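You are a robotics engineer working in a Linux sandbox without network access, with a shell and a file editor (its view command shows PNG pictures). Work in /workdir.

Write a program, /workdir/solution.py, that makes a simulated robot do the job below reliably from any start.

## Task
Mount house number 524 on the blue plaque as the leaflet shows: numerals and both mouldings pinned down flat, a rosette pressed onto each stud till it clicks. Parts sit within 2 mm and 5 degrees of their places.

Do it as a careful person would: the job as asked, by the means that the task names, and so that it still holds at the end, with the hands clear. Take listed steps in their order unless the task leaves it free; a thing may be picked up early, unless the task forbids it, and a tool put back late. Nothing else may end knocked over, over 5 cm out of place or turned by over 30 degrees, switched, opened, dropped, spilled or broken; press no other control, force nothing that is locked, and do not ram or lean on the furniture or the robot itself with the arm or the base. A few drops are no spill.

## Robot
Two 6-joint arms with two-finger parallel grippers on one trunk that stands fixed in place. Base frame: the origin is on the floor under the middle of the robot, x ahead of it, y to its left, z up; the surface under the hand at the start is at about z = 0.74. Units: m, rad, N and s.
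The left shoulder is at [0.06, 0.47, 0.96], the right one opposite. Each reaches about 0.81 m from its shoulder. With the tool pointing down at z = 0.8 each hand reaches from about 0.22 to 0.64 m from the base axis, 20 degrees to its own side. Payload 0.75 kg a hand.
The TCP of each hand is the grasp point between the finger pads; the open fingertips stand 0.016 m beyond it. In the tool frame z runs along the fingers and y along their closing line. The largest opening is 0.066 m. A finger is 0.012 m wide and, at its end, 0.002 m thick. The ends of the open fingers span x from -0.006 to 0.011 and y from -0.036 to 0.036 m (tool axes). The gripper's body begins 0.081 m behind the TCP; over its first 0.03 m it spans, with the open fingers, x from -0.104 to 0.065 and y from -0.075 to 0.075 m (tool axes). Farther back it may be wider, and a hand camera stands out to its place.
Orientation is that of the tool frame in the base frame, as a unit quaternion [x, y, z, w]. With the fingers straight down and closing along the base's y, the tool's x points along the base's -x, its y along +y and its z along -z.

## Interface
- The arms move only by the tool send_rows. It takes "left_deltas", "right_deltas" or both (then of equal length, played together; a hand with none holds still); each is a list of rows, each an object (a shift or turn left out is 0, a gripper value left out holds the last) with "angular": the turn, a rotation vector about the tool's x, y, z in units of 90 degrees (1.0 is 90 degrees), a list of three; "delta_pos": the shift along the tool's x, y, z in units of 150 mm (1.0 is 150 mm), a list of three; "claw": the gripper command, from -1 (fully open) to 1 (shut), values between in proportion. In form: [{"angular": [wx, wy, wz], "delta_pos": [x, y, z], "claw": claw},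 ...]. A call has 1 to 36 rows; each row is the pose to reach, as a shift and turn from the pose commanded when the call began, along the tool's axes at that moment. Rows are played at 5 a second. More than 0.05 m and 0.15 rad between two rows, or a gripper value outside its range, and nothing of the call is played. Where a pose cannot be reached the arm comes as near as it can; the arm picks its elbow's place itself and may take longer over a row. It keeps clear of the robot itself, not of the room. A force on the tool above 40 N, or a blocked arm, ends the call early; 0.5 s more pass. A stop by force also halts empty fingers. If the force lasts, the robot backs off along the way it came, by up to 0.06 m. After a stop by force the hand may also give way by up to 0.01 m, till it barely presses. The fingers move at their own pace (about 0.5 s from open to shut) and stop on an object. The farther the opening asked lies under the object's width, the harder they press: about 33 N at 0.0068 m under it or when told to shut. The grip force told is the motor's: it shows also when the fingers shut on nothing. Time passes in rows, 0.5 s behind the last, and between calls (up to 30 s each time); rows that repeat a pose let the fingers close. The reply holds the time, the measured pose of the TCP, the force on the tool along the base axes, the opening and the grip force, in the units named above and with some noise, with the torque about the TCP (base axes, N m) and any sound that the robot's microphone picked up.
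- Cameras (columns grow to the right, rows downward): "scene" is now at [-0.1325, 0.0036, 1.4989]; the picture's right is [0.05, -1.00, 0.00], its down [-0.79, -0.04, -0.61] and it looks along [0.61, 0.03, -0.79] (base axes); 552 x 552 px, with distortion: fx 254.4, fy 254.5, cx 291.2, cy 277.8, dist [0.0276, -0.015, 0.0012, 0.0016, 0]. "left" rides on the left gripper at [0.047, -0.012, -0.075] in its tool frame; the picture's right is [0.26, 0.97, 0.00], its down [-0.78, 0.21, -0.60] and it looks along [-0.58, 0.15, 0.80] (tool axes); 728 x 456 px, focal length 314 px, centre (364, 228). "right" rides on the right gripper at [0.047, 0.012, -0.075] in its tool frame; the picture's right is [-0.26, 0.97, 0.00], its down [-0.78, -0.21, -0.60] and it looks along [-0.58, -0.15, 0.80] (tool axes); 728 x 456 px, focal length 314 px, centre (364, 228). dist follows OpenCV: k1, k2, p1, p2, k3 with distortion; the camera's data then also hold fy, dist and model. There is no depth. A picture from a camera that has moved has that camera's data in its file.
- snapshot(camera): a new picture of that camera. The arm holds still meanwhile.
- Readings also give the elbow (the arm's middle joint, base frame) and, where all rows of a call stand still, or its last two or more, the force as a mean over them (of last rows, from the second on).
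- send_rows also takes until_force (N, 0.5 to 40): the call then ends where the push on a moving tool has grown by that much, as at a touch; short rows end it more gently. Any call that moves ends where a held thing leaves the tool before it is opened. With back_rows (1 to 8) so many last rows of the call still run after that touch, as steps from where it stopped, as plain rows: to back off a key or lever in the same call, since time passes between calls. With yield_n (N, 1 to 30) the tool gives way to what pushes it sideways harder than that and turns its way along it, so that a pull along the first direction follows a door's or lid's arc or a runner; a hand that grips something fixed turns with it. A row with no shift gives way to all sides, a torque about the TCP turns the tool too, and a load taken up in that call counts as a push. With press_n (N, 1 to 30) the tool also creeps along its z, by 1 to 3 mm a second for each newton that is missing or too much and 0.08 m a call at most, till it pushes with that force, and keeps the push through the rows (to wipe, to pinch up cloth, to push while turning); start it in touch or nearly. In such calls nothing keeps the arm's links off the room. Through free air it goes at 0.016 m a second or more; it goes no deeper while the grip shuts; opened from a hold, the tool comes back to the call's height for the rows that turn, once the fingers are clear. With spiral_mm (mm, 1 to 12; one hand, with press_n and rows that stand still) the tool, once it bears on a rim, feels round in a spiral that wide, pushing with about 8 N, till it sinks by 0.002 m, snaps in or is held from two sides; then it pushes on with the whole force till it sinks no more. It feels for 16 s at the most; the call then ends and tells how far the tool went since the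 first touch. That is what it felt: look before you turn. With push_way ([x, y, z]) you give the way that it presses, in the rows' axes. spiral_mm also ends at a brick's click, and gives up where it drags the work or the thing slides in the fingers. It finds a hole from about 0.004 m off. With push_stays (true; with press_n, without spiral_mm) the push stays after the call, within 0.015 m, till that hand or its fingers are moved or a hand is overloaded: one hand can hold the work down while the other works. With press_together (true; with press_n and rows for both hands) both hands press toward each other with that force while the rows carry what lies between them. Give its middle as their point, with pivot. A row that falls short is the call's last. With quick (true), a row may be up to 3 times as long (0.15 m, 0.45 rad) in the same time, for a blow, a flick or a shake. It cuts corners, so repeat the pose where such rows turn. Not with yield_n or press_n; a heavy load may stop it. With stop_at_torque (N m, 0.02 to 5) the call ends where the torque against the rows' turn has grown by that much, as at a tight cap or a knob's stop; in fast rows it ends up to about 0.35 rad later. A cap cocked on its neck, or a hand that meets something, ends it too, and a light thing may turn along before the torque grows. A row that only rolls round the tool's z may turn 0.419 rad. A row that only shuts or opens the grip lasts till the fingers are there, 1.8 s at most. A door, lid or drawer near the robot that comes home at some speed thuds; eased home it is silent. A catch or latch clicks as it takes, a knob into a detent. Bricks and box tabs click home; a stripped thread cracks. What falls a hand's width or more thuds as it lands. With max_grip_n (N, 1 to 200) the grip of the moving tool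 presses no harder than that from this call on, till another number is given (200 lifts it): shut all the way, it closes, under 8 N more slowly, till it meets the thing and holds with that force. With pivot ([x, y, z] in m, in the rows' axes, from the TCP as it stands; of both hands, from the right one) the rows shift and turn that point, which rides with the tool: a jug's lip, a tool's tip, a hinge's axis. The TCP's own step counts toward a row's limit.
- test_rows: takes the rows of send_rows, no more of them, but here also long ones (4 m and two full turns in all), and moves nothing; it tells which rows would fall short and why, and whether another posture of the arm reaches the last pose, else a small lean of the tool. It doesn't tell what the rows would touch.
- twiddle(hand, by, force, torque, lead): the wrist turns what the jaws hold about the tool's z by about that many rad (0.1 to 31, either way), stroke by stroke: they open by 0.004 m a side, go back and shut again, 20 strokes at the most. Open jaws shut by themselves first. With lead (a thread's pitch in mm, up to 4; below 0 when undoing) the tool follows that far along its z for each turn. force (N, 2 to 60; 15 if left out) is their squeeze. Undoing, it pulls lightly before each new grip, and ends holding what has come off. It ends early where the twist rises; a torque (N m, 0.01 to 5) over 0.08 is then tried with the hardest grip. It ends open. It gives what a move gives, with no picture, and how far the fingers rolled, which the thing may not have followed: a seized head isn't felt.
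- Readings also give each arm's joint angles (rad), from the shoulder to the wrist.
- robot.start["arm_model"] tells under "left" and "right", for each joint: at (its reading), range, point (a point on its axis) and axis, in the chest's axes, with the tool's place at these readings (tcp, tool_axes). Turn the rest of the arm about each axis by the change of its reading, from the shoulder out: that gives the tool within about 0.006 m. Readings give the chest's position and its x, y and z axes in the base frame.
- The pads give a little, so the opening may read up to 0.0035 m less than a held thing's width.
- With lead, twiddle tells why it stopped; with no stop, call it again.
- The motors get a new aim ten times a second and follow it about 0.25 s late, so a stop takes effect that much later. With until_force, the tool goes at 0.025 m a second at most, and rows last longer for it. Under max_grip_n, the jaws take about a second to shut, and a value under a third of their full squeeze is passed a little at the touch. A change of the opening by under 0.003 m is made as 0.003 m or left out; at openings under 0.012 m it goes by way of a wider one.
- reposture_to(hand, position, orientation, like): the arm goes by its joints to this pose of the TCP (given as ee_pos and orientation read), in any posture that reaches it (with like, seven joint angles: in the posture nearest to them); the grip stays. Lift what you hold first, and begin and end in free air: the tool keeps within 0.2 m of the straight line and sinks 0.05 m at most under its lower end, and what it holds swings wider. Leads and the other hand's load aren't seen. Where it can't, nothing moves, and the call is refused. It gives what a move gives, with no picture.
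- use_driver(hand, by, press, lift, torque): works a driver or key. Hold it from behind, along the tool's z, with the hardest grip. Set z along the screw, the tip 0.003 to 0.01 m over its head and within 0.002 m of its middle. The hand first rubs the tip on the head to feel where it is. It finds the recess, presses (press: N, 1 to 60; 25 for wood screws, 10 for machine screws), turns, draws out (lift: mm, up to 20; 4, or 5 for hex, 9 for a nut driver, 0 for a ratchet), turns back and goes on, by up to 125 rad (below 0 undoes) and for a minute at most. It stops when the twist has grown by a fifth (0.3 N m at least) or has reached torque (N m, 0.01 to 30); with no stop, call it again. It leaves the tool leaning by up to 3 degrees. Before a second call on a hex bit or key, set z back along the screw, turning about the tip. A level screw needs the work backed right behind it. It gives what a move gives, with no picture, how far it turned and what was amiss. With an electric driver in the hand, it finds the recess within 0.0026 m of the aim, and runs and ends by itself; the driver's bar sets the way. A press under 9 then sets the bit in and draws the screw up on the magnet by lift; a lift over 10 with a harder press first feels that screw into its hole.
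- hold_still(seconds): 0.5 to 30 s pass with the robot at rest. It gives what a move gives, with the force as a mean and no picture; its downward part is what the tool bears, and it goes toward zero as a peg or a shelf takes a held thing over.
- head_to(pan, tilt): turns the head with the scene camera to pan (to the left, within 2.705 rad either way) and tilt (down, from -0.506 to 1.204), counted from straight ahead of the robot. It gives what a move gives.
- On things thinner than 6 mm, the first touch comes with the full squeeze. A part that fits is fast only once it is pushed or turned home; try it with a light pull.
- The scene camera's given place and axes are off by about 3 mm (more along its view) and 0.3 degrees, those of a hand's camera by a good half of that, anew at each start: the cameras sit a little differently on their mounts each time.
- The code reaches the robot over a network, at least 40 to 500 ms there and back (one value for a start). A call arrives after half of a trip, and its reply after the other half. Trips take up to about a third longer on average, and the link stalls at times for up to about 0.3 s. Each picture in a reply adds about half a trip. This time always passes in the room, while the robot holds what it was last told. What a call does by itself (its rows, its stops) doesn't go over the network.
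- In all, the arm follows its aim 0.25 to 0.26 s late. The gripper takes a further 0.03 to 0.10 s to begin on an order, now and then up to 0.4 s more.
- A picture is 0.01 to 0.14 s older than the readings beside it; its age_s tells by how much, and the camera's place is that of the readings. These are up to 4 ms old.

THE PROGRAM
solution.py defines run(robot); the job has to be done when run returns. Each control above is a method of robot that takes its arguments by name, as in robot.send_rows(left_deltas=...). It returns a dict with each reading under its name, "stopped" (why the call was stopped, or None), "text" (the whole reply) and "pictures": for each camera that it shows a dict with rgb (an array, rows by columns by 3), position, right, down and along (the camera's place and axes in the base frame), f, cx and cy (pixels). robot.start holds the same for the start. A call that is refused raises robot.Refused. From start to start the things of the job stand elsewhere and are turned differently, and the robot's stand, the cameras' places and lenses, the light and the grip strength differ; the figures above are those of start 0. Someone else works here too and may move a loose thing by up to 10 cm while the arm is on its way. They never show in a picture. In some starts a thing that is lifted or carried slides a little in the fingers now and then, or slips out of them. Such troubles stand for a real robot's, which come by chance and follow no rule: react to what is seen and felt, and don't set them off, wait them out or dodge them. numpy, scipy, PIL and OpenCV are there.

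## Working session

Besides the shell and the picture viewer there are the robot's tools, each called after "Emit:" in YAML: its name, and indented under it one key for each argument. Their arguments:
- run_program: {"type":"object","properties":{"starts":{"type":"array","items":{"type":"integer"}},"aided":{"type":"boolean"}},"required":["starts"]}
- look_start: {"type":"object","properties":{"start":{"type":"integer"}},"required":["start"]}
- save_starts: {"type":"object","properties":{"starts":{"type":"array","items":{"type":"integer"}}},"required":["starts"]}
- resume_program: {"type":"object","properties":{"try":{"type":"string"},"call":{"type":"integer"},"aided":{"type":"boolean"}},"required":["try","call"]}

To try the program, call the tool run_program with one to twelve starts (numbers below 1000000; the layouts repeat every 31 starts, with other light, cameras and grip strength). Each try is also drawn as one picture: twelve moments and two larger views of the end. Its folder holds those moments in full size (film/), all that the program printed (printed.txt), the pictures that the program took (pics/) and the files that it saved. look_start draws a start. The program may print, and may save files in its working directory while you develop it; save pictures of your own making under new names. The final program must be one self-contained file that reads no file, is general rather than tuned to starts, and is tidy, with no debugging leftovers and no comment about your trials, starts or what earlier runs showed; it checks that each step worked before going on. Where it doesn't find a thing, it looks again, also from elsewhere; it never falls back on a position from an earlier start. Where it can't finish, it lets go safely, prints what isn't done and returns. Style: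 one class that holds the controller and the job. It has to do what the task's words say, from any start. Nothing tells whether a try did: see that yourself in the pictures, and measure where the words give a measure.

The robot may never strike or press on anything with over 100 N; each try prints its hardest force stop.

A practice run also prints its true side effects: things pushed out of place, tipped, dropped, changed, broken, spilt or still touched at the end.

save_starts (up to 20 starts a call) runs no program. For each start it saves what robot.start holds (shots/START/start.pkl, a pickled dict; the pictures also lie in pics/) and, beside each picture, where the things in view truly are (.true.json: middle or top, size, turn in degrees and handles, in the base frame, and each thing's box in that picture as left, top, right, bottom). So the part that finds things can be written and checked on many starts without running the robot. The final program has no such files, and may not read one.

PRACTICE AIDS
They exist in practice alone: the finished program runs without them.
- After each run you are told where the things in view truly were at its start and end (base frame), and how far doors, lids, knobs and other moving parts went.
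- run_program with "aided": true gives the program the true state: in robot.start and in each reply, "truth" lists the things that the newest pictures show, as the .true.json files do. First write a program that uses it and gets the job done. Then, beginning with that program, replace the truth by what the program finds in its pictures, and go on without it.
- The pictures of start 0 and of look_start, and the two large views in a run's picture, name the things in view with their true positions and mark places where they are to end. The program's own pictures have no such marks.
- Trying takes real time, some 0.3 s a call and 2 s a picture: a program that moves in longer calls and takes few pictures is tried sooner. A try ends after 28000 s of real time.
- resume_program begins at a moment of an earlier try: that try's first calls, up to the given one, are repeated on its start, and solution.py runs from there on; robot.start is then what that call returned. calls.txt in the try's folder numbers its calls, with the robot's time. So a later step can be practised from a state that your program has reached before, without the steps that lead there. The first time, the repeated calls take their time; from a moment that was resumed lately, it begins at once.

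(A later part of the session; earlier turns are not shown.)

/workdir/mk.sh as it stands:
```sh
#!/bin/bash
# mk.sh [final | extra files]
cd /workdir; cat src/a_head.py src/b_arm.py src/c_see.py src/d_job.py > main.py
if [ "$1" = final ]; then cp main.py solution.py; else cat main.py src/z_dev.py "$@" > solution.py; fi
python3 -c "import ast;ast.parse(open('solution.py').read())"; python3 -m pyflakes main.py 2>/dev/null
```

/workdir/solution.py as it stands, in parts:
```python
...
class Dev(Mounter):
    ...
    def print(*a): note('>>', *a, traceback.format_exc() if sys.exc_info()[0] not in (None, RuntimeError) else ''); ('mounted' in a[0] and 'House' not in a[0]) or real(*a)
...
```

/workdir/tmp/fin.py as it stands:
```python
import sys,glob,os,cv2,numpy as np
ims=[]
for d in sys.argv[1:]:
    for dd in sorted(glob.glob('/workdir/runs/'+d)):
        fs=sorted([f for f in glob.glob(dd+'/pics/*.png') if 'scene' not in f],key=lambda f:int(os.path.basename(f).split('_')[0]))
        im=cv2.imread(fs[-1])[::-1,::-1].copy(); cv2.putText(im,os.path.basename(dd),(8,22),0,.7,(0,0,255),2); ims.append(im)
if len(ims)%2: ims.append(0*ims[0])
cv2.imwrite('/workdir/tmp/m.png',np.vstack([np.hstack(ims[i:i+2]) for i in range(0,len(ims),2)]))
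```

Emit:
run_program:
  starts: [62,65,72,73,74,75,76,77,78,79,80,81]

```text
start 62: the program ran to its end; ended at 756 s after 406 calls; force stops 0; side effects: none; picture: runs/044_start62/film.png
truly, at the start (base frame, m): blue house plaque middle [0.549, 0.036, 0.752], turned 90.0 degrees; numeral five middle [0.551, 0.316, 0.755], turned -99.0 degrees; numeral two middle [0.447, 0.369, 0.755], turned -99.0 degrees; numeral four middle [0.575, 0.47, 0.755], turned -99.0 degrees; gold moulding middle [0.567, -0.276, 0.755], turned 9.0 degrees; gold moulding middle [0.575, -0.33, 0.755], turned 9.0 degrees; gold rosette middle [0.501, -0.417, 0.75], turned 99.0 degrees; gold rosette middle [0.558, -0.409, 0.75], turned 99.0 degrees; gold rosette middle [0.615, -0.4, 0.75], turned 99.0 degrees; gold rosette middle [0.673, -0.391, 0.75], turned 99.0 degrees; trim tray middle [0.578, -0.345, 0.747], turned -81.0 degrees; numeral tray middle [0.508, 0.402, 0.747], turned -99.0 degrees
truly, at the end (base frame, m): blue house plaque middle [0.321, -0.06, 0.752], turned 84.0 degrees; numeral five middle [0.325, -0.131, 0.76], turned 84.0 degrees; numeral two middle [0.333, -0.061, 0.76], turned 84.0 degrees; numeral four middle [0.339, 0.008, 0.76], turned 84.0 degrees; gold moulding middle [0.383, -0.067, 0.76], turned 84.0 degrees; gold moulding middle [0.282, -0.056, 0.76], turned 84.0 degrees; gold rosette middle [0.272, -0.196, 0.765], turned 11.0 degrees; gold rosette middle [0.301, 0.083, 0.765], turned -169.0 degrees; gold rosette middle [0.364, -0.205, 0.765], turned 133.0 degrees; gold rosette middle [0.392, 0.073, 0.765], turned 161.0 degrees; orange t-shirt middle [0.497, -0.59, 0.775], its own corners (two of the hem, then the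 upper outer ends) [[0.417, -0.585, 0.742], [0.492, -0.567, 0.741], [0.514, -0.688, 0.741], [0.437, -0.517, 0.743]], the middle of its top edge [0.589, -0.642, 0.742], 17% lying open; numeral three middle [0.461, 0.452, 0.755], turned -99.0 degrees; numeral tray middle [0.509, 0.402, 0.747], turned -99.0 degrees; numeral seven middle [0.563, 0.393, 0.755], turned -99.0 degrees; trim tray middle [0.577, -0.346, 0.747], turned -81.0 degrees
upper moulding: stopped in row 6 (right hand): the held thing left the tool; the commanded pose is now the measured one; trying again
upper moulding: the part is no longer where it was; trying again
upper right rosette: the part is no longer where it was; trying again
House number 524 is mounted.

start 65: the program ran to its end; ended at 578 s after 339 calls; force stops 0; side effects: none; picture: runs/044_start65/film.png
truly, at the start (base frame, m): blue house plaque middle [0.521, 0.086, 0.752], turned -90.0 degrees; numeral five middle [0.622, 0.357, 0.755], turned -84.0 degrees; numeral two middle [0.508, 0.381, 0.755], turned -84.0 degrees; numeral four middle [0.605, 0.512, 0.755], turned -84.0 degrees; gold moulding middle [0.577, -0.225, 0.755], turned 5.0 degrees; gold moulding middle [0.582, -0.28, 0.755], turned 5.0 degrees; gold rosette middle [0.503, -0.363, 0.75], turned 95.0 degrees; gold rosette middle [0.56, -0.358, 0.75], turned 95.0 degrees; gold rosette middle [0.618, -0.352, 0.75], turned 95.0 degrees; gold rosette middle [0.676, -0.346, 0.75], turned 95.0 degrees; trim tray middle [0.584, -0.295, 0.747], turned -85.0 degrees; orange t-shirt middle [0.497, -0.54, 0.775], its own corners (two of the hem, then the upper outer ends) [[0.416, -0.535, 0.742], [0.492, -0.517, 0.741], [0.513, -0.638, 0.741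], [0.436, -0.467, 0.743]], the middle of its top edge [0.589, -0.593, 0.742], 17% lying open; numeral three middle [0.499, 0.465, 0.755], turned -84.0 degrees
truly, at the end (base frame, m): blue house plaque middle [0.347, -0.086, 0.752], turned -110.0 degrees; numeral five middle [0.36, -0.016, 0.76], turned -110.0 degrees; numeral two middle [0.336, -0.082, 0.76], turned -110.0 degrees; numeral four middle [0.313, -0.148, 0.76], turned -110.0 degrees; gold moulding middle [0.384, -0.099, 0.76], turned 70.0 degrees; gold moulding middle [0.288, -0.065, 0.76], turned 70.0 degrees; gold rosette middle [0.246, -0.198, 0.765], turned -156.0 degrees; gold rosette middle [0.332, -0.229, 0.765], turned -96.0 degrees; gold rosette middle [0.34, 0.065, 0.765], turned 115.0 degrees; gold rosette middle [0.427, 0.034, 0.765], turned 137.0 degrees; orange t-shirt middle [0.497, -0.54, 0.775], its own corners (two of the hem, then the upper outer ends) [[0.416, -0.535, 0.742], [0.492, -0.517, 0.741], [0.513, -0.638, 0.741], [0.436, -0.467, 0.743]], the middle of its top edge [0.589, -0.593, 0.742], 17% lying open; numeral three middle [0.499, 0.465, 0.755], turned -84.0 degrees; numeral tray middle [0.558, 0.429, 0.747], turned -84.0 degrees; numeral seven middle [0.613, 0.435, 0.755], turned -84.0 degrees; trim tray middle [0.583, -0.295, 0.747], turned -84.0 degrees
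House number 524 is mounted.

start 72: the program ran to its end; ended at 654 s after 358 calls; force stops 0; side effects: none; picture: runs/044_start72/film.png
truly, at the start (base frame, m): blue house plaque middle [0.458, 0.093, 0.752], turned 143.0 degrees; numeral five middle [0.602, 0.338, 0.755], turned -90.0 degrees; numeral two middle [0.492, 0.374, 0.755], turned -90.0 degrees; numeral four middle [0.602, 0.494, 0.755], turned -90.0 degrees; gold moulding middle [0.55, -0.232, 0.755], turned 5.0 degrees; gold moulding middle [0.555, -0.287, 0.755], turned 5.0 degrees; gold rosette middle [0.474, -0.369, 0.75], turned 95.0 degrees; gold rosette middle [0.532, -0.364, 0.75], turned 95.0 degrees; gold rosette middle [0.59, -0.359, 0.75], turned 95.0 degrees; gold rosette middle [0.648, -0.355, 0.75], turned 95.0 degrees; trim tray middle [0.556, -0.302, 0.747], turned -85.0 degrees; orange t-shirt middle [0.497, -0.54, 0.775], its own corners (two of the hem, then the upper outer ends) [[0.416, -0.535, 0.742], [0.492, -0.517, 0.741], [0.513, -0.638, 0.741], [0.436, -0.467, 0.743]], the middle of its top edge [0.589, -0.593, 0.742], 17% lying open
truly, at the end (base frame, m): blue house plaque middle [0.413, -0.102, 0.752], turned 171.0 degrees; numeral five middle [0.484, -0.102, 0.76], turned 171.0 degrees; numeral two middle [0.415, -0.091, 0.76], turned 171.0 degrees; numeral four middle [0.346, -0.08, 0.76], turned 171.0 degrees; gold moulding middle [0.423, -0.04, 0.76], turned -9.0 degrees; gold moulding middle [0.407, -0.141, 0.76], turned -9.0 degrees; gold rosette middle [0.269, -0.115, 0.765], turned 123.0 degrees; gold rosette middle [0.284, -0.024, 0.765], turned 114.0 degrees; gold rosette middle [0.546, -0.158, 0.765], turned 92.0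 degrees; gold rosette middle [0.56, -0.067, 0.765], turned 154.0 degrees; orange t-shirt middle [0.497, -0.54, 0.775], its own corners (two of the hem, then the upper outer ends) [[0.416, -0.535, 0.742], [0.492, -0.517, 0.741], [0.513, -0.638, 0.741], [0.436, -0.467, 0.743]], the middle of its top edge [0.589, -0.593, 0.742], 17% lying open; numeral three middle [0.492, 0.458, 0.755], turned -90.0 degrees; numeral tray middle [0.547, 0.416, 0.747], turned -90.0 degrees; numeral seven middle [0.602, 0.417, 0.755], turned -90.0 degrees; trim tray middle [0.557, -0.305, 0.747], turned -86.0 degrees
House number 524 is mounted.

start 73: the program ran to its end; ended at 708 s after 348 calls; force stops 0; side effects: none; picture: runs/044_start73/film.png
truly, at the start (base frame, m): blue house plaque middle [0.444, 0.066, 0.752], turned 11.0 degrees; numeral five middle [0.587, 0.373, 0.755], turned -98.0 degrees; numeral two middle [0.483, 0.424, 0.755], turned -98.0 degrees; numeral four middle [0.609, 0.527, 0.755], turned -98.0 degrees; gold moulding middle [0.561, -0.218, 0.755], turned 9.0 degrees; gold moulding middle [0.569, -0.272, 0.755], turned 9.0 degrees; gold rosette middle [0.494, -0.359, 0.75], turned 99.0 degrees; gold rosette middle [0.552, -0.351, 0.75], turned 99.0 degrees; gold rosette middle [0.609, -0.342, 0.75], turned 99.0 degrees; gold rosette middle [0.666, -0.333, 0.75], turned 99.0 degrees; trim tray middle [0.571, -0.287, 0.747], turned -81.0 degrees; orange t-shirt middle [0.497, -0.54, 0.775], its own corners (two of the hem, then the upper outer ends) [[0.417, -0.535, 0.742], [0.492, -0.517, 0.741], [0.514, -0.638, 0.741], [0.436, -0.467, 0.743]], the middle of its top edge [0.589, -0.592, 0.742], 17% lying open
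truly, at the end (base frame, m): blue house plaque middle [0.419, -0.088, 0.752], turned 24.0 degrees; numeral five middle [0.359, -0.126, 0.76], turned 23.0 degrees; numeral two middle [0.424, -0.098, 0.76], turned 24.0 degrees; numeral four middle [0.487, -0.07, 0.76], turned 24.0 degrees; gold moulding middle [0.403, -0.051, 0.76], turned 24.0 degrees; gold moulding middle [0.444, -0.145, 0.76], turned 24.0 degrees; gold rosette middle [0.314, -0.196, 0.765], turned 131.0 degrees; gold rosette middle [0.277, -0.112, 0.765], turned 130.0 degrees; gold rosette middle [0.57, -0.085, 0.765], turned 99.0 degrees; gold rosette middle [0.534, 0.0, 0.765], turned 152.0 degrees; orange t-shirt middle [0.497, -0.54, 0.775], its own corners (two of the hem, then the upper outer ends) [[0.417, -0.535, 0.742], [0.492, -0.517, 0.741], [0.514, -0.638, 0.741], [0.436, -0.467, 0.743]], the middle of its top edge [0.589, -0.592, 0.742], 17% lying open; numeral three middle [0.495, 0.507, 0.755], turned -98.0 degrees; numeral tray middle [0.544, 0.458, 0.747], turned -98.0 degrees; numeral seven middle [0.598, 0.45, 0.755], turned -98.0 degrees; trim tray middle [0.569, -0.284, 0.747], turned -81.0 degrees
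House number 524 is mounted.

start 74: the program ran to its end; ended at 788 s after 397 calls; force stops 0; side effects: none; picture: runs/044_start74/film.png
truly, at the start (base frame, m): blue house plaque middle [0.517, -0.022, 0.752], turned -88.0 degrees; numeral five middle [0.535, 0.256, 0.755], turned -114.0 degrees; numeral two middle [0.449, 0.333, 0.755], turned -114.0 degrees; numeral four middle [0.598, 0.398, 0.755], turned -114.0 degrees; gold moulding middle [0.591, -0.325, 0.755], turned -12.0 degrees; gold moulding middle [0.58, -0.379, 0.755], turned -12.0 degrees; gold rosette middle [0.48, -0.434, 0.75], turned 78.0 degrees; gold rosette middle [0.537, -0.446, 0.75], turned 78.0 degrees; gold rosette middle [0.593, -0.458, 0.75], turned 78.0 degrees; gold rosette middle [0.65, -0.47, 0.75], turned 78.0 degrees; trim tray middle [0.577, -0.393, 0.747], turned -102.0 degrees; orange t-shirt middle [0.497, -0.64, 0.775], its own corners (two of the hem, then the upper outer ends) [[0.416, -0.635, 0.742], [0.492, -0.617, 0.741], [0.513, -0.738, 0.741], [0.436, -0.567, 0.743]], the middle of its top edge [0.589, -0.693, 0.742], 17% lying open; numeral tray middle [0.516, 0.349, 0.747], turned -114.0 degrees; numeral seven middle [0.566, 0.327, 0.755], turned -114.0 degrees
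truly, at the end (base frame, m): blue house plaque middle [0.378, -0.06, 0.752], turned -65.0 degrees; numeral five middle [0.337, -0.001, 0.76], turned -65.0 degrees; numeral two middle [0.367, -0.065, 0.76], turned -65.0 degrees; numeral four middle [0.397, -0.128, 0.76], turned -65.0 degrees; gold moulding middle [0.321, -0.086, 0.76], turned 115.0 degrees; gold moulding middle [0.413, -0.043, 0.76], turned 115.0 degrees; gold rosette middle [0.385, -0.211, 0.765], turned 111.0 degrees; gold rosette middle [0.468, -0.172, 0.765], turned 111.0 degrees; gold rosette middle [0.35, 0.082, 0.765], turned 115.0 degrees; gold rosette middle [0.266, 0.043, 0.765], turned 163.0 degrees; orange t-shirt middle [0.497, -0.64, 0.775], its own corners (two of the hem, then the upper outer ends) [[0.416, -0.635, 0.742], [0.492, -0.617, 0.741], [0.513, -0.738, 0.741], [0.436, -0.567, 0.743]], the middle of its top edge [0.589, -0.693, 0.742], 17% lying open; numeral three middle [0.483, 0.41, 0.755], turned -114.0 degrees; numeral tray middle [0.516, 0.349, 0.747], turned -114.0 degrees; trim tray middle [0.577, -0.393, 0.747], turned -102.0 degrees; numeral seven middle [0.566, 0.327, 0.755], turned -114.0 degrees
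House number 524 is mounted.

start 75: the program ran to its end; ended at 802 s after 419 calls; force stops 0; side effects: none; picture: runs/044_start75/film.png
truly, at the start (base frame, m): blue house plaque middle [0.457, -0.02, 0.752], turned -161.0 degrees; numeral five middle [0.585, 0.243, 0.755], turned -78.0 degrees; numeral two middle [0.469, 0.256, 0.755], turned -78.0 degrees; gold moulding middle [0.54, -0.331, 0.755], turned 10.0 degrees; gold moulding middle [0.549, -0.386, 0.755], turned 10.0 degrees; gold rosette middle [0.476, -0.474, 0.75], turned 100.0 degrees; gold rosette middle [0.533, -0.464, 0.75], turned 100.0 degrees; gold rosette middle [0.59, -0.455, 0.75], turned 100.0 degrees; gold rosette middle [0.647, -0.445, 0.75], turned 100.0 degrees; trim tray middle [0.552, -0.4, 0.747], turned -80.0 degrees; numeral three middle [0.452, 0.338, 0.755], turned -78.0 degrees; numeral tray middle [0.515, 0.308, 0.747], turned -78.0 degrees; orange t-shirt middle [0.497, -0.64, 0.775], its own corners (two of the hem, then the upper outer ends) [[0.417, -0.635, 0.742], [0.492, -0.617, 0.741], [0.514, -0.738, 0.741], [0.437, -0.567, 0.743]], the middle of its top edge [0.589, -0.692, 0.742], 17% lying open; numeral seven middle [0.568, 0.32, 0.755], turned -78.0 degrees
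truly, at the end (base frame, m): blue house plaque middle [0.42, -0.087, 0.752], turned 173.0 degrees; numeral five middle [0.491, -0.084, 0.76], turned 173.0 degrees; numeral two middle [0.421, -0.075, 0.76], turned 173.0 degrees; numeral four middle [0.352, -0.066, 0.76], turned 173.0 degrees; gold moulding middle [0.427, -0.025, 0.76], turned -7.0 degrees; gold moulding middle [0.415, -0.126, 0.76], turned -7.0 degrees; gold rosette middle [0.277, -0.104, 0.765], turned 169.0 degrees; gold rosette middle [0.288, -0.013, 0.765], turned 162.0 degrees; gold rosette middle [0.555, -0.137, 0.765], turned 134.0 degrees; gold rosette middle [0.566, -0.046, 0.765], turned 93.0 degrees; orange t-shirt middle [0.497, -0.64, 0.775], its own corners (two of the hem, then the upper outer ends) [[0.417, -0.635, 0.742], [0.492, -0.617, 0.741], [0.514, -0.738, 0.741], [0.437, -0.567, 0.743]], the middle of its top edge [0.589, -0.692, 0.742], 17% lying open; numeral three middle [0.452, 0.338, 0.755], turned -78.0 degrees; trim tray middle [0.551, -0.4, 0.747], turned -80.0 degrees; numeral tray middle [0.514, 0.308, 0.747], turned -78.0 degrees; numeral seven middle [0.568, 0.32, 0.755], turned -78.0 degrees
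numeral 5: stopped in row 8 (left hand): the held thing left the tool; the commanded pose is now the measured one; trying again
House number 524 is mounted.

start 76: the program ran to its end; ended at 673 s after 365 calls; force stops 0; side effects: none; picture: runs/044_start76/film.png
truly, at the start (base frame, m): blue house plaque middle [0.505, -0.063, 0.752], turned -56.0 degrees; numeral five middle [0.539, 0.215, 0.755], turned -113.0 degrees; numeral two middle [0.452, 0.291, 0.755], turned -113.0 degrees; numeral four middle [0.6, 0.358, 0.755], turned -113.0 degrees; gold moulding middle [0.575, -0.372, 0.755], turned 0.0 degrees; gold moulding middle [0.575, -0.427, 0.755], turned 0.0 degrees; gold rosette middle [0.488, -0.501, 0.75], turned 90.0 degrees; gold rosette middle [0.546, -0.502, 0.75], turned 90.0 degrees; gold rosette middle [0.604, -0.502, 0.75], turned 90.0 degrees; gold rosette middle [0.662, -0.502, 0.75], turned 90.0 degrees; numeral tray middle [0.519, 0.308, 0.747], turned -113.0 degrees; numeral seven middle [0.57, 0.287, 0.755], turned -113.0 degrees; numeral three middle [0.485, 0.368, 0.755], turned -113.0 degrees; trim tray middle [0.575, -0.442, 0.747], turned -90.0 degrees
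truly, at the end (base frame, m): blue house plaque middle [0.412, -0.104, 0.752], turned -73.0 degrees; numeral five middle [0.38, -0.04, 0.76], turned -73.0 degrees; numeral two middle [0.4, -0.108, 0.76], turned -73.0 degrees; numeral four middle [0.421, -0.174, 0.76], turned -73.0 degrees; gold moulding middle [0.449, -0.092, 0.76], turned 107.0 degrees; gold moulding middle [0.352, -0.123, 0.76], turned 107.0 degrees; gold rosette middle [0.398, -0.255, 0.765], turned 146.0 degrees; gold rosette middle [0.486, -0.227, 0.765], turned 116.0 degrees; gold rosette middle [0.315, 0.013, 0.765], turned 138.0 degrees; gold rosette middle [0.403, 0.04, 0.765], turned 138.0 degrees; orange t-shirt middle [0.497, -0.69, 0.775], its own corners (two of the hem, then the upper outer ends) [[0.416, -0.685, 0.742], [0.492, -0.667, 0.741], [0.513, -0.788, 0.741], [0.436, -0.617, 0.743]], the middle of its top edge [0.589, -0.743, 0.742], 17% lying open; numeral three middle [0.485, 0.368, 0.755], turned -113.0 degrees; trim tray middle [0.575, -0.442, 0.747], turned -90.0 degrees; numeral tray middle [0.519, 0.308, 0.747], turned -113.0 degrees; numeral seven middle [0.57, 0.287, 0.755], turned -113.0 degrees
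House number 524 is mounted.

start 77: the program ran to its end; ended at 676 s after 364 calls; force stops 0; side effects: none; picture: runs/044_start77/film.png
truly, at the start (base frame, m): blue house plaque middle [0.472, 0.12, 0.752], turned -161.0 degrees; numeral five middle [0.562, 0.361, 0.755], turned -97.0 degrees; numeral two middle [0.456, 0.409, 0.755], turned -97.0 degrees; numeral four middle [0.58, 0.516, 0.755], turned -97.0 degrees; gold moulding middle [0.579, -0.211, 0.755], turned 3.0 degrees; gold moulding middle [0.581, -0.266, 0.755], turned 3.0 degrees; gold rosette middle [0.498, -0.345, 0.75], turned 93.0 degrees; gold rosette middle [0.556, -0.343, 0.75], turned 93.0 degrees; gold rosette middle [0.614, -0.34, 0.75], turned 93.0 degrees; gold rosette middle [0.672, -0.337, 0.75], turned 93.0 degrees; orange t-shirt middle [0.497, -0.54, 0.775], its own corners (two of the hem, then the upper outer ends) [[0.417, -0.535, 0.742], [0.492, -0.517, 0.741], [0.514, -0.638, 0.741], [0.436, -0.467, 0.743]], the middle of its top edge [0.589, -0.592, 0.742], 17% lying open
truly, at the end (base frame, m): blue house plaque middle [0.349, -0.073, 0.752], turned -93.0 degrees; numeral five middle [0.341, -0.002, 0.76], turned -93.0 degrees; numeral two middle [0.337, -0.072, 0.76], turned -93.0 degrees; numeral four middle [0.333, -0.142, 0.76], turned -93.0 degrees; gold moulding middle [0.286, -0.069, 0.76], turned 87.0 degrees; gold moulding middle [0.388, -0.075, 0.76], turned 87.0 degrees; gold rosette middle [0.283, -0.209, 0.765], turned -23.0 degrees; gold rosette middle [0.375, -0.214, 0.765], turned 97.0 degrees; gold rosette middle [0.299, 0.071, 0.765], turned 126.0 degrees; gold rosette middle [0.391, 0.065, 0.765], turned 157.0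 degrees; orange t-shirt middle [0.497, -0.54, 0.775], its own corners (two of the hem, then the upper outer ends) [[0.417, -0.535, 0.742], [0.492, -0.517, 0.741], [0.514, -0.638, 0.741], [0.436, -0.467, 0.743]], the middle of its top edge [0.589, -0.592, 0.742], 17% lying open; numeral three middle [0.466, 0.492, 0.755], turned -97.0 degrees; numeral tray middle [0.516, 0.444, 0.747], turned -97.0 degrees; numeral seven middle [0.571, 0.438, 0.755], turned -97.0 degrees; trim tray middle [0.582, -0.281, 0.747], turned -87.0 degrees
House number 524 is mounted.

start 78: the program ran to its end; ended at 614 s after 350 calls; force stops 0; side effects: none; picture: runs/044_start78/film.png
truly, at the start (base frame, m): blue house plaque middle [0.476, 0.102, 0.752], turned 136.0 degrees; numeral five middle [0.569, 0.364, 0.755], turned -92.0 degrees; numeral two middle [0.46, 0.404, 0.755], turned -92.0 degrees; numeral four middle [0.574, 0.52, 0.755], turned -92.0 degrees; gold moulding middle [0.581, -0.213, 0.755], turned 0.0 degrees; gold moulding middle [0.582, -0.268, 0.755], turned 0.0 degrees; gold rosette middle [0.495, -0.343, 0.75], turned 90.0 degrees; gold rosette middle [0.553, -0.343, 0.75], turned 90.0 degrees; orange t-shirt middle [0.497, -0.54, 0.775], its own corners (two of the hem, then the upper outer ends) [[0.416, -0.535, 0.742], [0.492, -0.517, 0.741], [0.513, -0.638, 0.741], [0.436, -0.467, 0.743]], the middle of its top edge [0.589, -0.593, 0.742], 17% lying open
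truly, at the end (base frame, m): blue house plaque middle [0.397, -0.095, 0.752], turned -179.0 degrees; numeral five middle [0.467, -0.081, 0.76], turned -179.0 degrees; numeral two middle [0.397, -0.083, 0.76], turned -179.0 degrees; numeral four middle [0.327, -0.085, 0.76], turned -179.0 degrees; gold moulding middle [0.396, -0.032, 0.76], turned 1.0 degrees; gold moulding middle [0.398, -0.134, 0.76], turned 1.0 degrees; gold rosette middle [0.258, -0.132, 0.765], turned 131.0 degrees; gold rosette middle [0.256, -0.04, 0.765], turned -160.0 degrees; gold rosette middle [0.536, -0.034, 0.765], turned 124.0 degrees; numeral three middle [0.464, 0.488, 0.755], turned -92.0 degrees; orange t-shirt middle [0.497, -0.54, 0.775], its own corners (two of the hem, then the upper outer ends) [[0.416, -0.535, 0.742], [0.492, -0.517, 0.741], [0.513, -0.638, 0.741], [0.436, -0.467, 0.743]], the middle of its top edge [0.589, -0.593, 0.742], 17% lying open; numeral tray middle [0.517, 0.444, 0.747], turned -92.0 degrees; numeral seven middle [0.572, 0.442, 0.755], turned -92.0 degrees; trim tray middle [0.581, -0.282, 0.747], turned -89.0 degrees
House number 524 is mounted.

start 79: the program ran to its end; ended at 687 s after 353 calls; force stops 0; side effects: none; picture: runs/044_start79/film.png
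truly, at the start (base frame, m): blue house plaque middle [0.496, -0.097, 0.752], turned 163.0 degrees; numeral five middle [0.531, 0.165, 0.755], turned -113.0 degrees; numeral two middle [0.444, 0.242, 0.755], turned -113.0 degrees; numeral four middle [0.593, 0.308, 0.755], turned -113.0 degrees; gold moulding middle [0.522, -0.33, 0.755], turned 10.0 degrees; gold moulding middle [0.531, -0.385, 0.755], turned 10.0 degrees; gold rosette middle [0.458, -0.473, 0.75], turned 100.0 degrees; gold rosette middle [0.516, -0.463, 0.75], turned 100.0 degrees; gold rosette middle [0.573, -0.454, 0.75], turned 100.0 degrees; gold rosette middle [0.63, -0.444, 0.75], turned 100.0 degrees; numeral tray middle [0.511, 0.258, 0.747], turned -113.0 degrees; orange t-shirt middle [0.497, -0.69, 0.775], its own corners (two of the hem, then the upper outer ends) [[0.416, -0.685, 0.742], [0.492, -0.667, 0.741], [0.513, -0.788, 0.741], [0.436, -0.617, 0.743]], the middle of its top edge [0.589, -0.743, 0.742], 17% lying open; numeral seven middle [0.562, 0.237, 0.755], turned -113.0 degrees; numeral three middle [0.477, 0.319, 0.755], turned -113.0 degrees
truly, at the end (base frame, m): blue house plaque middle [0.352, -0.093, 0.752], turned 120.0 degrees; numeral five middle [0.397, -0.148, 0.76], turned 120.0 degrees; numeral two middle [0.362, -0.087, 0.76], turned 120.0 degrees; numeral four middle [0.328, -0.026, 0.76], turned 120.0 degrees; gold moulding middle [0.407, -0.061, 0.76], turned 120.0 degrees; gold moulding middle [0.318, -0.112, 0.76], turned 120.0 degrees; gold rosette middle [0.392, -0.231, 0.765], turned 145.0 degrees; gold rosette middle [0.471, -0.186, 0.765], turned 138.0 degrees; gold rosette middle [0.253, 0.012, 0.765], turned 148.0 degrees; gold rosette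 middle [0.333, 0.058, 0.765], turned 163.0 degrees; orange t-shirt middle [0.497, -0.69, 0.775], its own corners (two of the hem, then the upper outer ends) [[0.416, -0.685, 0.742], [0.492, -0.667, 0.741], [0.513, -0.788, 0.741], [0.436, -0.617, 0.743]], the middle of its top edge [0.589, -0.743, 0.742], 17% lying open; trim tray middle [0.534, -0.398, 0.747], turned -80.0 degrees; numeral three middle [0.477, 0.319, 0.755], turned -113.0 degrees; numeral tray middle [0.511, 0.258, 0.747], turned -113.0 degrees; numeral seven middle [0.562, 0.237, 0.755], turned -113.0 degrees
House number 524 is mounted.

start 80: the program ran to its end; ended at 690 s after 356 calls; force stops 0; side effects: none; picture: runs/044_start80/film.png
truly, at the start (base frame, m): blue house plaque middle [0.453, -0.015, 0.752], turned -156.0 degrees; numeral five middle [0.623, 0.277, 0.755], turned -81.0 degrees; numeral two middle [0.508, 0.296, 0.755], turned -81.0 degrees; numeral four middle [0.599, 0.431, 0.755], turned -81.0 degrees; gold moulding middle [0.547, -0.321, 0.755], turned 13.0 degrees; gold moulding middle [0.56, -0.375, 0.755], turned 13.0 degrees; gold rosette middle [0.492, -0.467, 0.75], turned 103.0 degrees; gold rosette middle [0.549, -0.454, 0.75], turned 103.0 degrees; gold rosette middle [0.605, -0.441, 0.75], turned 103.0 degrees; gold rosette middle [0.662, -0.428, 0.75], turned 103.0 degrees; trim tray middle [0.563, -0.389, 0.747], turned -77.0 degrees; numeral three middle [0.496, 0.379, 0.755], turned -81.0 degrees; numeral tray middle [0.556, 0.346, 0.747], turned -81.0 degrees
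truly, at the end (base frame, m): blue house plaque middle [0.421, -0.13, 0.752], turned -135.0 degrees; numeral five middle [0.462, -0.073, 0.76], turned -135.0 degrees; numeral two middle [0.412, -0.122, 0.76], turned -135.0 degrees; numeral four middle [0.363, -0.171, 0.76], turned -135.0 degrees; gold moulding middle [0.448, -0.158, 0.76], turned 45.0 degrees; gold moulding middle [0.376, -0.086, 0.76], turned 45.0 degrees; gold rosette middle [0.281, -0.188, 0.765], turned 159.0 degrees; gold rosette middle [0.346, -0.253, 0.765], turned 11.0 degrees; gold rosette middle [0.544, -0.056, 0.765], turned 158.0 degrees; gold rosette middle [0.479, 0.009, 0.765], turned 149.0 degrees; orange t-shirt middle [0.497, -0.64, 0.775], its own corners (two of the hem, then the upper outer ends) [[0.417, -0.635, 0.742], [0.492, -0.617, 0.741], [0.514, -0.738, 0.741], [0.437, -0.567, 0.743]], the middle of its top edge [0.589, -0.692, 0.742], 17% lying open; numeral three middle [0.495, 0.379, 0.755], turned -81.0 degrees; trim tray middle [0.563, -0.389, 0.747], turned -77.0 degrees; numeral tray middle [0.556, 0.346, 0.747], turned -81.0 degrees; numeral seven middle [0.611, 0.354, 0.755], turned -81.0 degrees
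House number 524 is mounted.

start 81: the program ran to its end; ended at 678 s after 386 calls; force stops 0; side effects: none; picture: runs/044_start81/film.png
truly, at the start (base frame, m): blue house plaque middle [0.48, -0.032, 0.752], turned 160.0 degrees; numeral five middle [0.598, 0.303, 0.755], turned -85.0 degrees; numeral two middle [0.485, 0.328, 0.755], turned -85.0 degrees; numeral four middle [0.584, 0.458, 0.755], turned -85.0 degrees; gold moulding middle [0.576, -0.275, 0.755], turned 5.0 degrees; gold moulding middle [0.581, -0.33, 0.755], turned 5.0 degrees; gold rosette middle [0.501, -0.412, 0.75], turned 95.0 degrees; gold rosette middle [0.559, -0.407, 0.75], turned 95.0 degrees; gold rosette middle [0.616, -0.402, 0.75], turned 95.0 degrees; gold rosette middle [0.674, -0.397, 0.75], turned 95.0 degrees; trim tray middle [0.582, -0.345, 0.747], turned -85.0 degrees; orange t-shirt middle [0.497, -0.59, 0.775], its own corners (two of the hem, then the upper outer ends) [[0.416, -0.585, 0.742], [0.492, -0.567, 0.741], [0.513, -0.688, 0.741], [0.436, -0.517, 0.743]], the middle of its top edge [0.589, -0.643, 0.742], 17% lying open
truly, at the end (base frame, m): blue house plaque middle [0.423, -0.096, 0.752], turned -172.0 degrees; numeral five middle [0.491, -0.076, 0.76], turned -173.0 degrees; numeral two middle [0.422, -0.085, 0.76], turned -172.0 degrees; numeral four middle [0.353, -0.094, 0.76], turned -173.0 degrees; gold moulding middle [0.415, -0.034, 0.76], turned 7.0 degrees; gold moulding middle [0.429, -0.135, 0.76], turned 8.0 degrees; gold rosette middle [0.289, -0.149, 0.765], turned 140.0 degrees; gold rosette middle [0.277, -0.057, 0.765], turned 141.0 degrees; gold rosette middle [0.567, -0.112, 0.765], turned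 111.0 degrees; gold rosette middle [0.555, -0.021, 0.765], turned 140.0 degrees; orange t-shirt middle [0.497, -0.59, 0.775], its own corners (two of the hem, then the upper outer ends) [[0.416, -0.585, 0.742], [0.492, -0.567, 0.741], [0.513, -0.688, 0.741], [0.436, -0.517, 0.743]], the middle of its top edge [0.589, -0.643, 0.742], 17% lying open; numeral three middle [0.478, 0.412, 0.755], turned -85.0 degrees; numeral tray middle [0.537, 0.375, 0.747], turned -85.0 degrees; numeral seven middle [0.591, 0.38, 0.755], turned -85.0 degrees; trim tray middle [0.583, -0.345, 0.747], turned -85.0 degrees
House number 524 is mounted.
```

```bash
cd /workdir; ./mk.sh final; cd tmp; python3 fin.py 044_start78; cd ..; grep -n "^class \|^def run\|open(\|pickle\|truth\|TODO" solution.py; awk 'length>130' solution.py; python3 - <<'EOF'
import ast,re,collections
src=open('/workdir/solution.py').read(); t=ast.parse(src)
names=[n.name for n in ast.walk(t) if isinstance(n,ast.FunctionDef)]+[x.id for n in t.body if isinstance(n,ast.Assign) for x in n.targets if isinstance(x,ast.Name)]
print('unused:',[n for n in names if len(re.findall(r'\b'+n+r'\b',src))<2])
for f in ast.walk(t):
    if isinstance(f,ast.FunctionDef):
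        st={n.id for n in ast.walk(f) if isinstance(n,ast.Name) and isinstance(n.ctx,ast.Store)}|{a.arg for a in f.args.args}
        ld={n.id for n in ast.walk(f) if isinstance(n,ast.Name) and isinstance(n.ctx,ast.Load)}
        u=st-ld-{'_','self'}
        if u: print(f.name,u)
EOF
md5sum solution.py; wc -l solution.py; grep -E ">>.*again" -B6 runs/044_start62/notes.txt | cut -c1-170 | tail -16
```

```text
296:class Mounter:
1804:def run(robot):
unused: ['run', '__init__']
3a8d6aa7cb446a3228b5a9d0b6dfe001  solution.py
1805 solution.py
 182 >> upper moulding: stopped in row 6 (right hand): the held thing left the tool; the commanded pose is now the measured one; trying again 
 182 recover
 184 in step right False
 187   spot sup 0.87 n 289 sides [  8   4 123 154] [ 545.3 -264.1  755.3   -0.9    4.8   16.6]
 187 grip right 4 placer right lean 8 tilt 5 strain 0.03 0.29
 190   recognise sup 0.91 n 306 sides [  0  13 138 161] [ 529.5 -269.   758.3    4.2    4.2   16.5] tilt 6 [(6, 0.91, 0.97), (98, 0.89, 0.09), (174, 0.9, 0.05), (82, 0.89
 190   spot sup 0.88 n 299 sides [  1   8 135 157] [ 532.  -268.   759.7    4.3    3.4   16.6]
 190 >> upper moulding: the part is no longer where it was; trying again 
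--
 279 >> lower right rosette: mounted 
 279 ===== upper right rosette t 536.5
 281   spot sup 1.00 n 94 sides [28 24 33 35] [ 608.1 -401.9  755.     0.    -0.    21.8]
 281 grip right 1 placer right lean 8 tilt 0 strain 0.16 0.56
 284   refine pick sup 0.00 n 0 sides [0 0 0 0] [ 608.1 -401.9  755.     0.    -0.    21.8] d [ 0.  0.  0.  0. -0. -0.]
 284   spot None
 284 >> upper right rosette: the part is no longer where it was; trying again 
```

View /workdir/tmp/m.png

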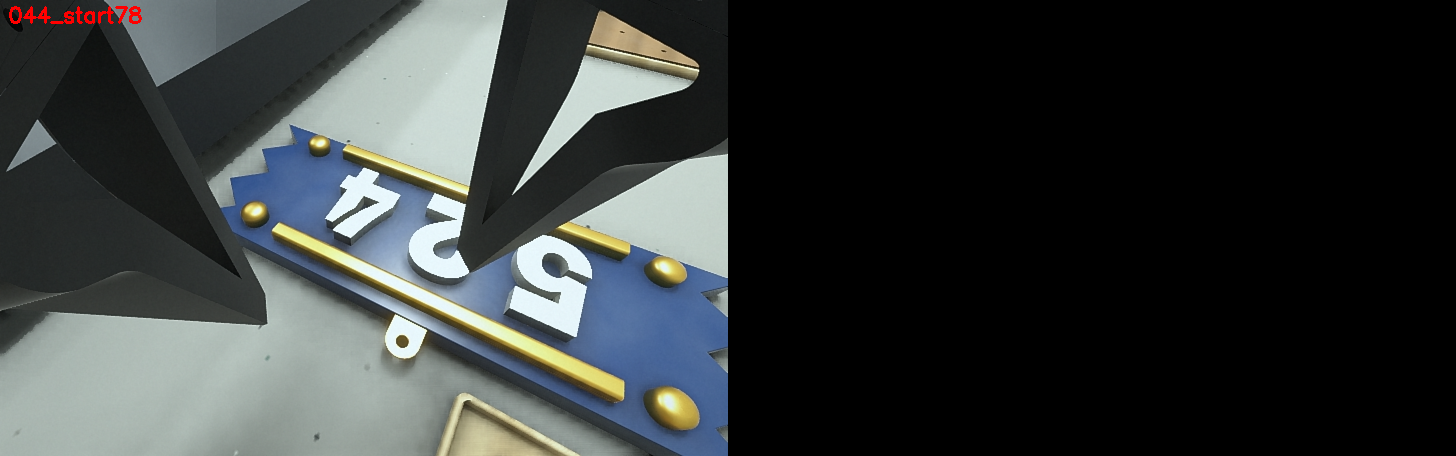

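```bash
cd /workdir; ls runs | sed 's/.*start//' | sort -n | uniq | tr '\n' ' '
```

```text
0 1 2 3 4 5 6 7 8 9 10 11 12 13 14 15 16 17 18 19 20 21 22 23 24 25 26 27 28 29 30 31 40 41 42 43 44 45 46 47 48 49 50 51 52 53 54 55 56 57 58 59 60 61 62 63 64 65 66 67 68 69 70 71 72 73 74 75 76 77 78 79 80 81 
```

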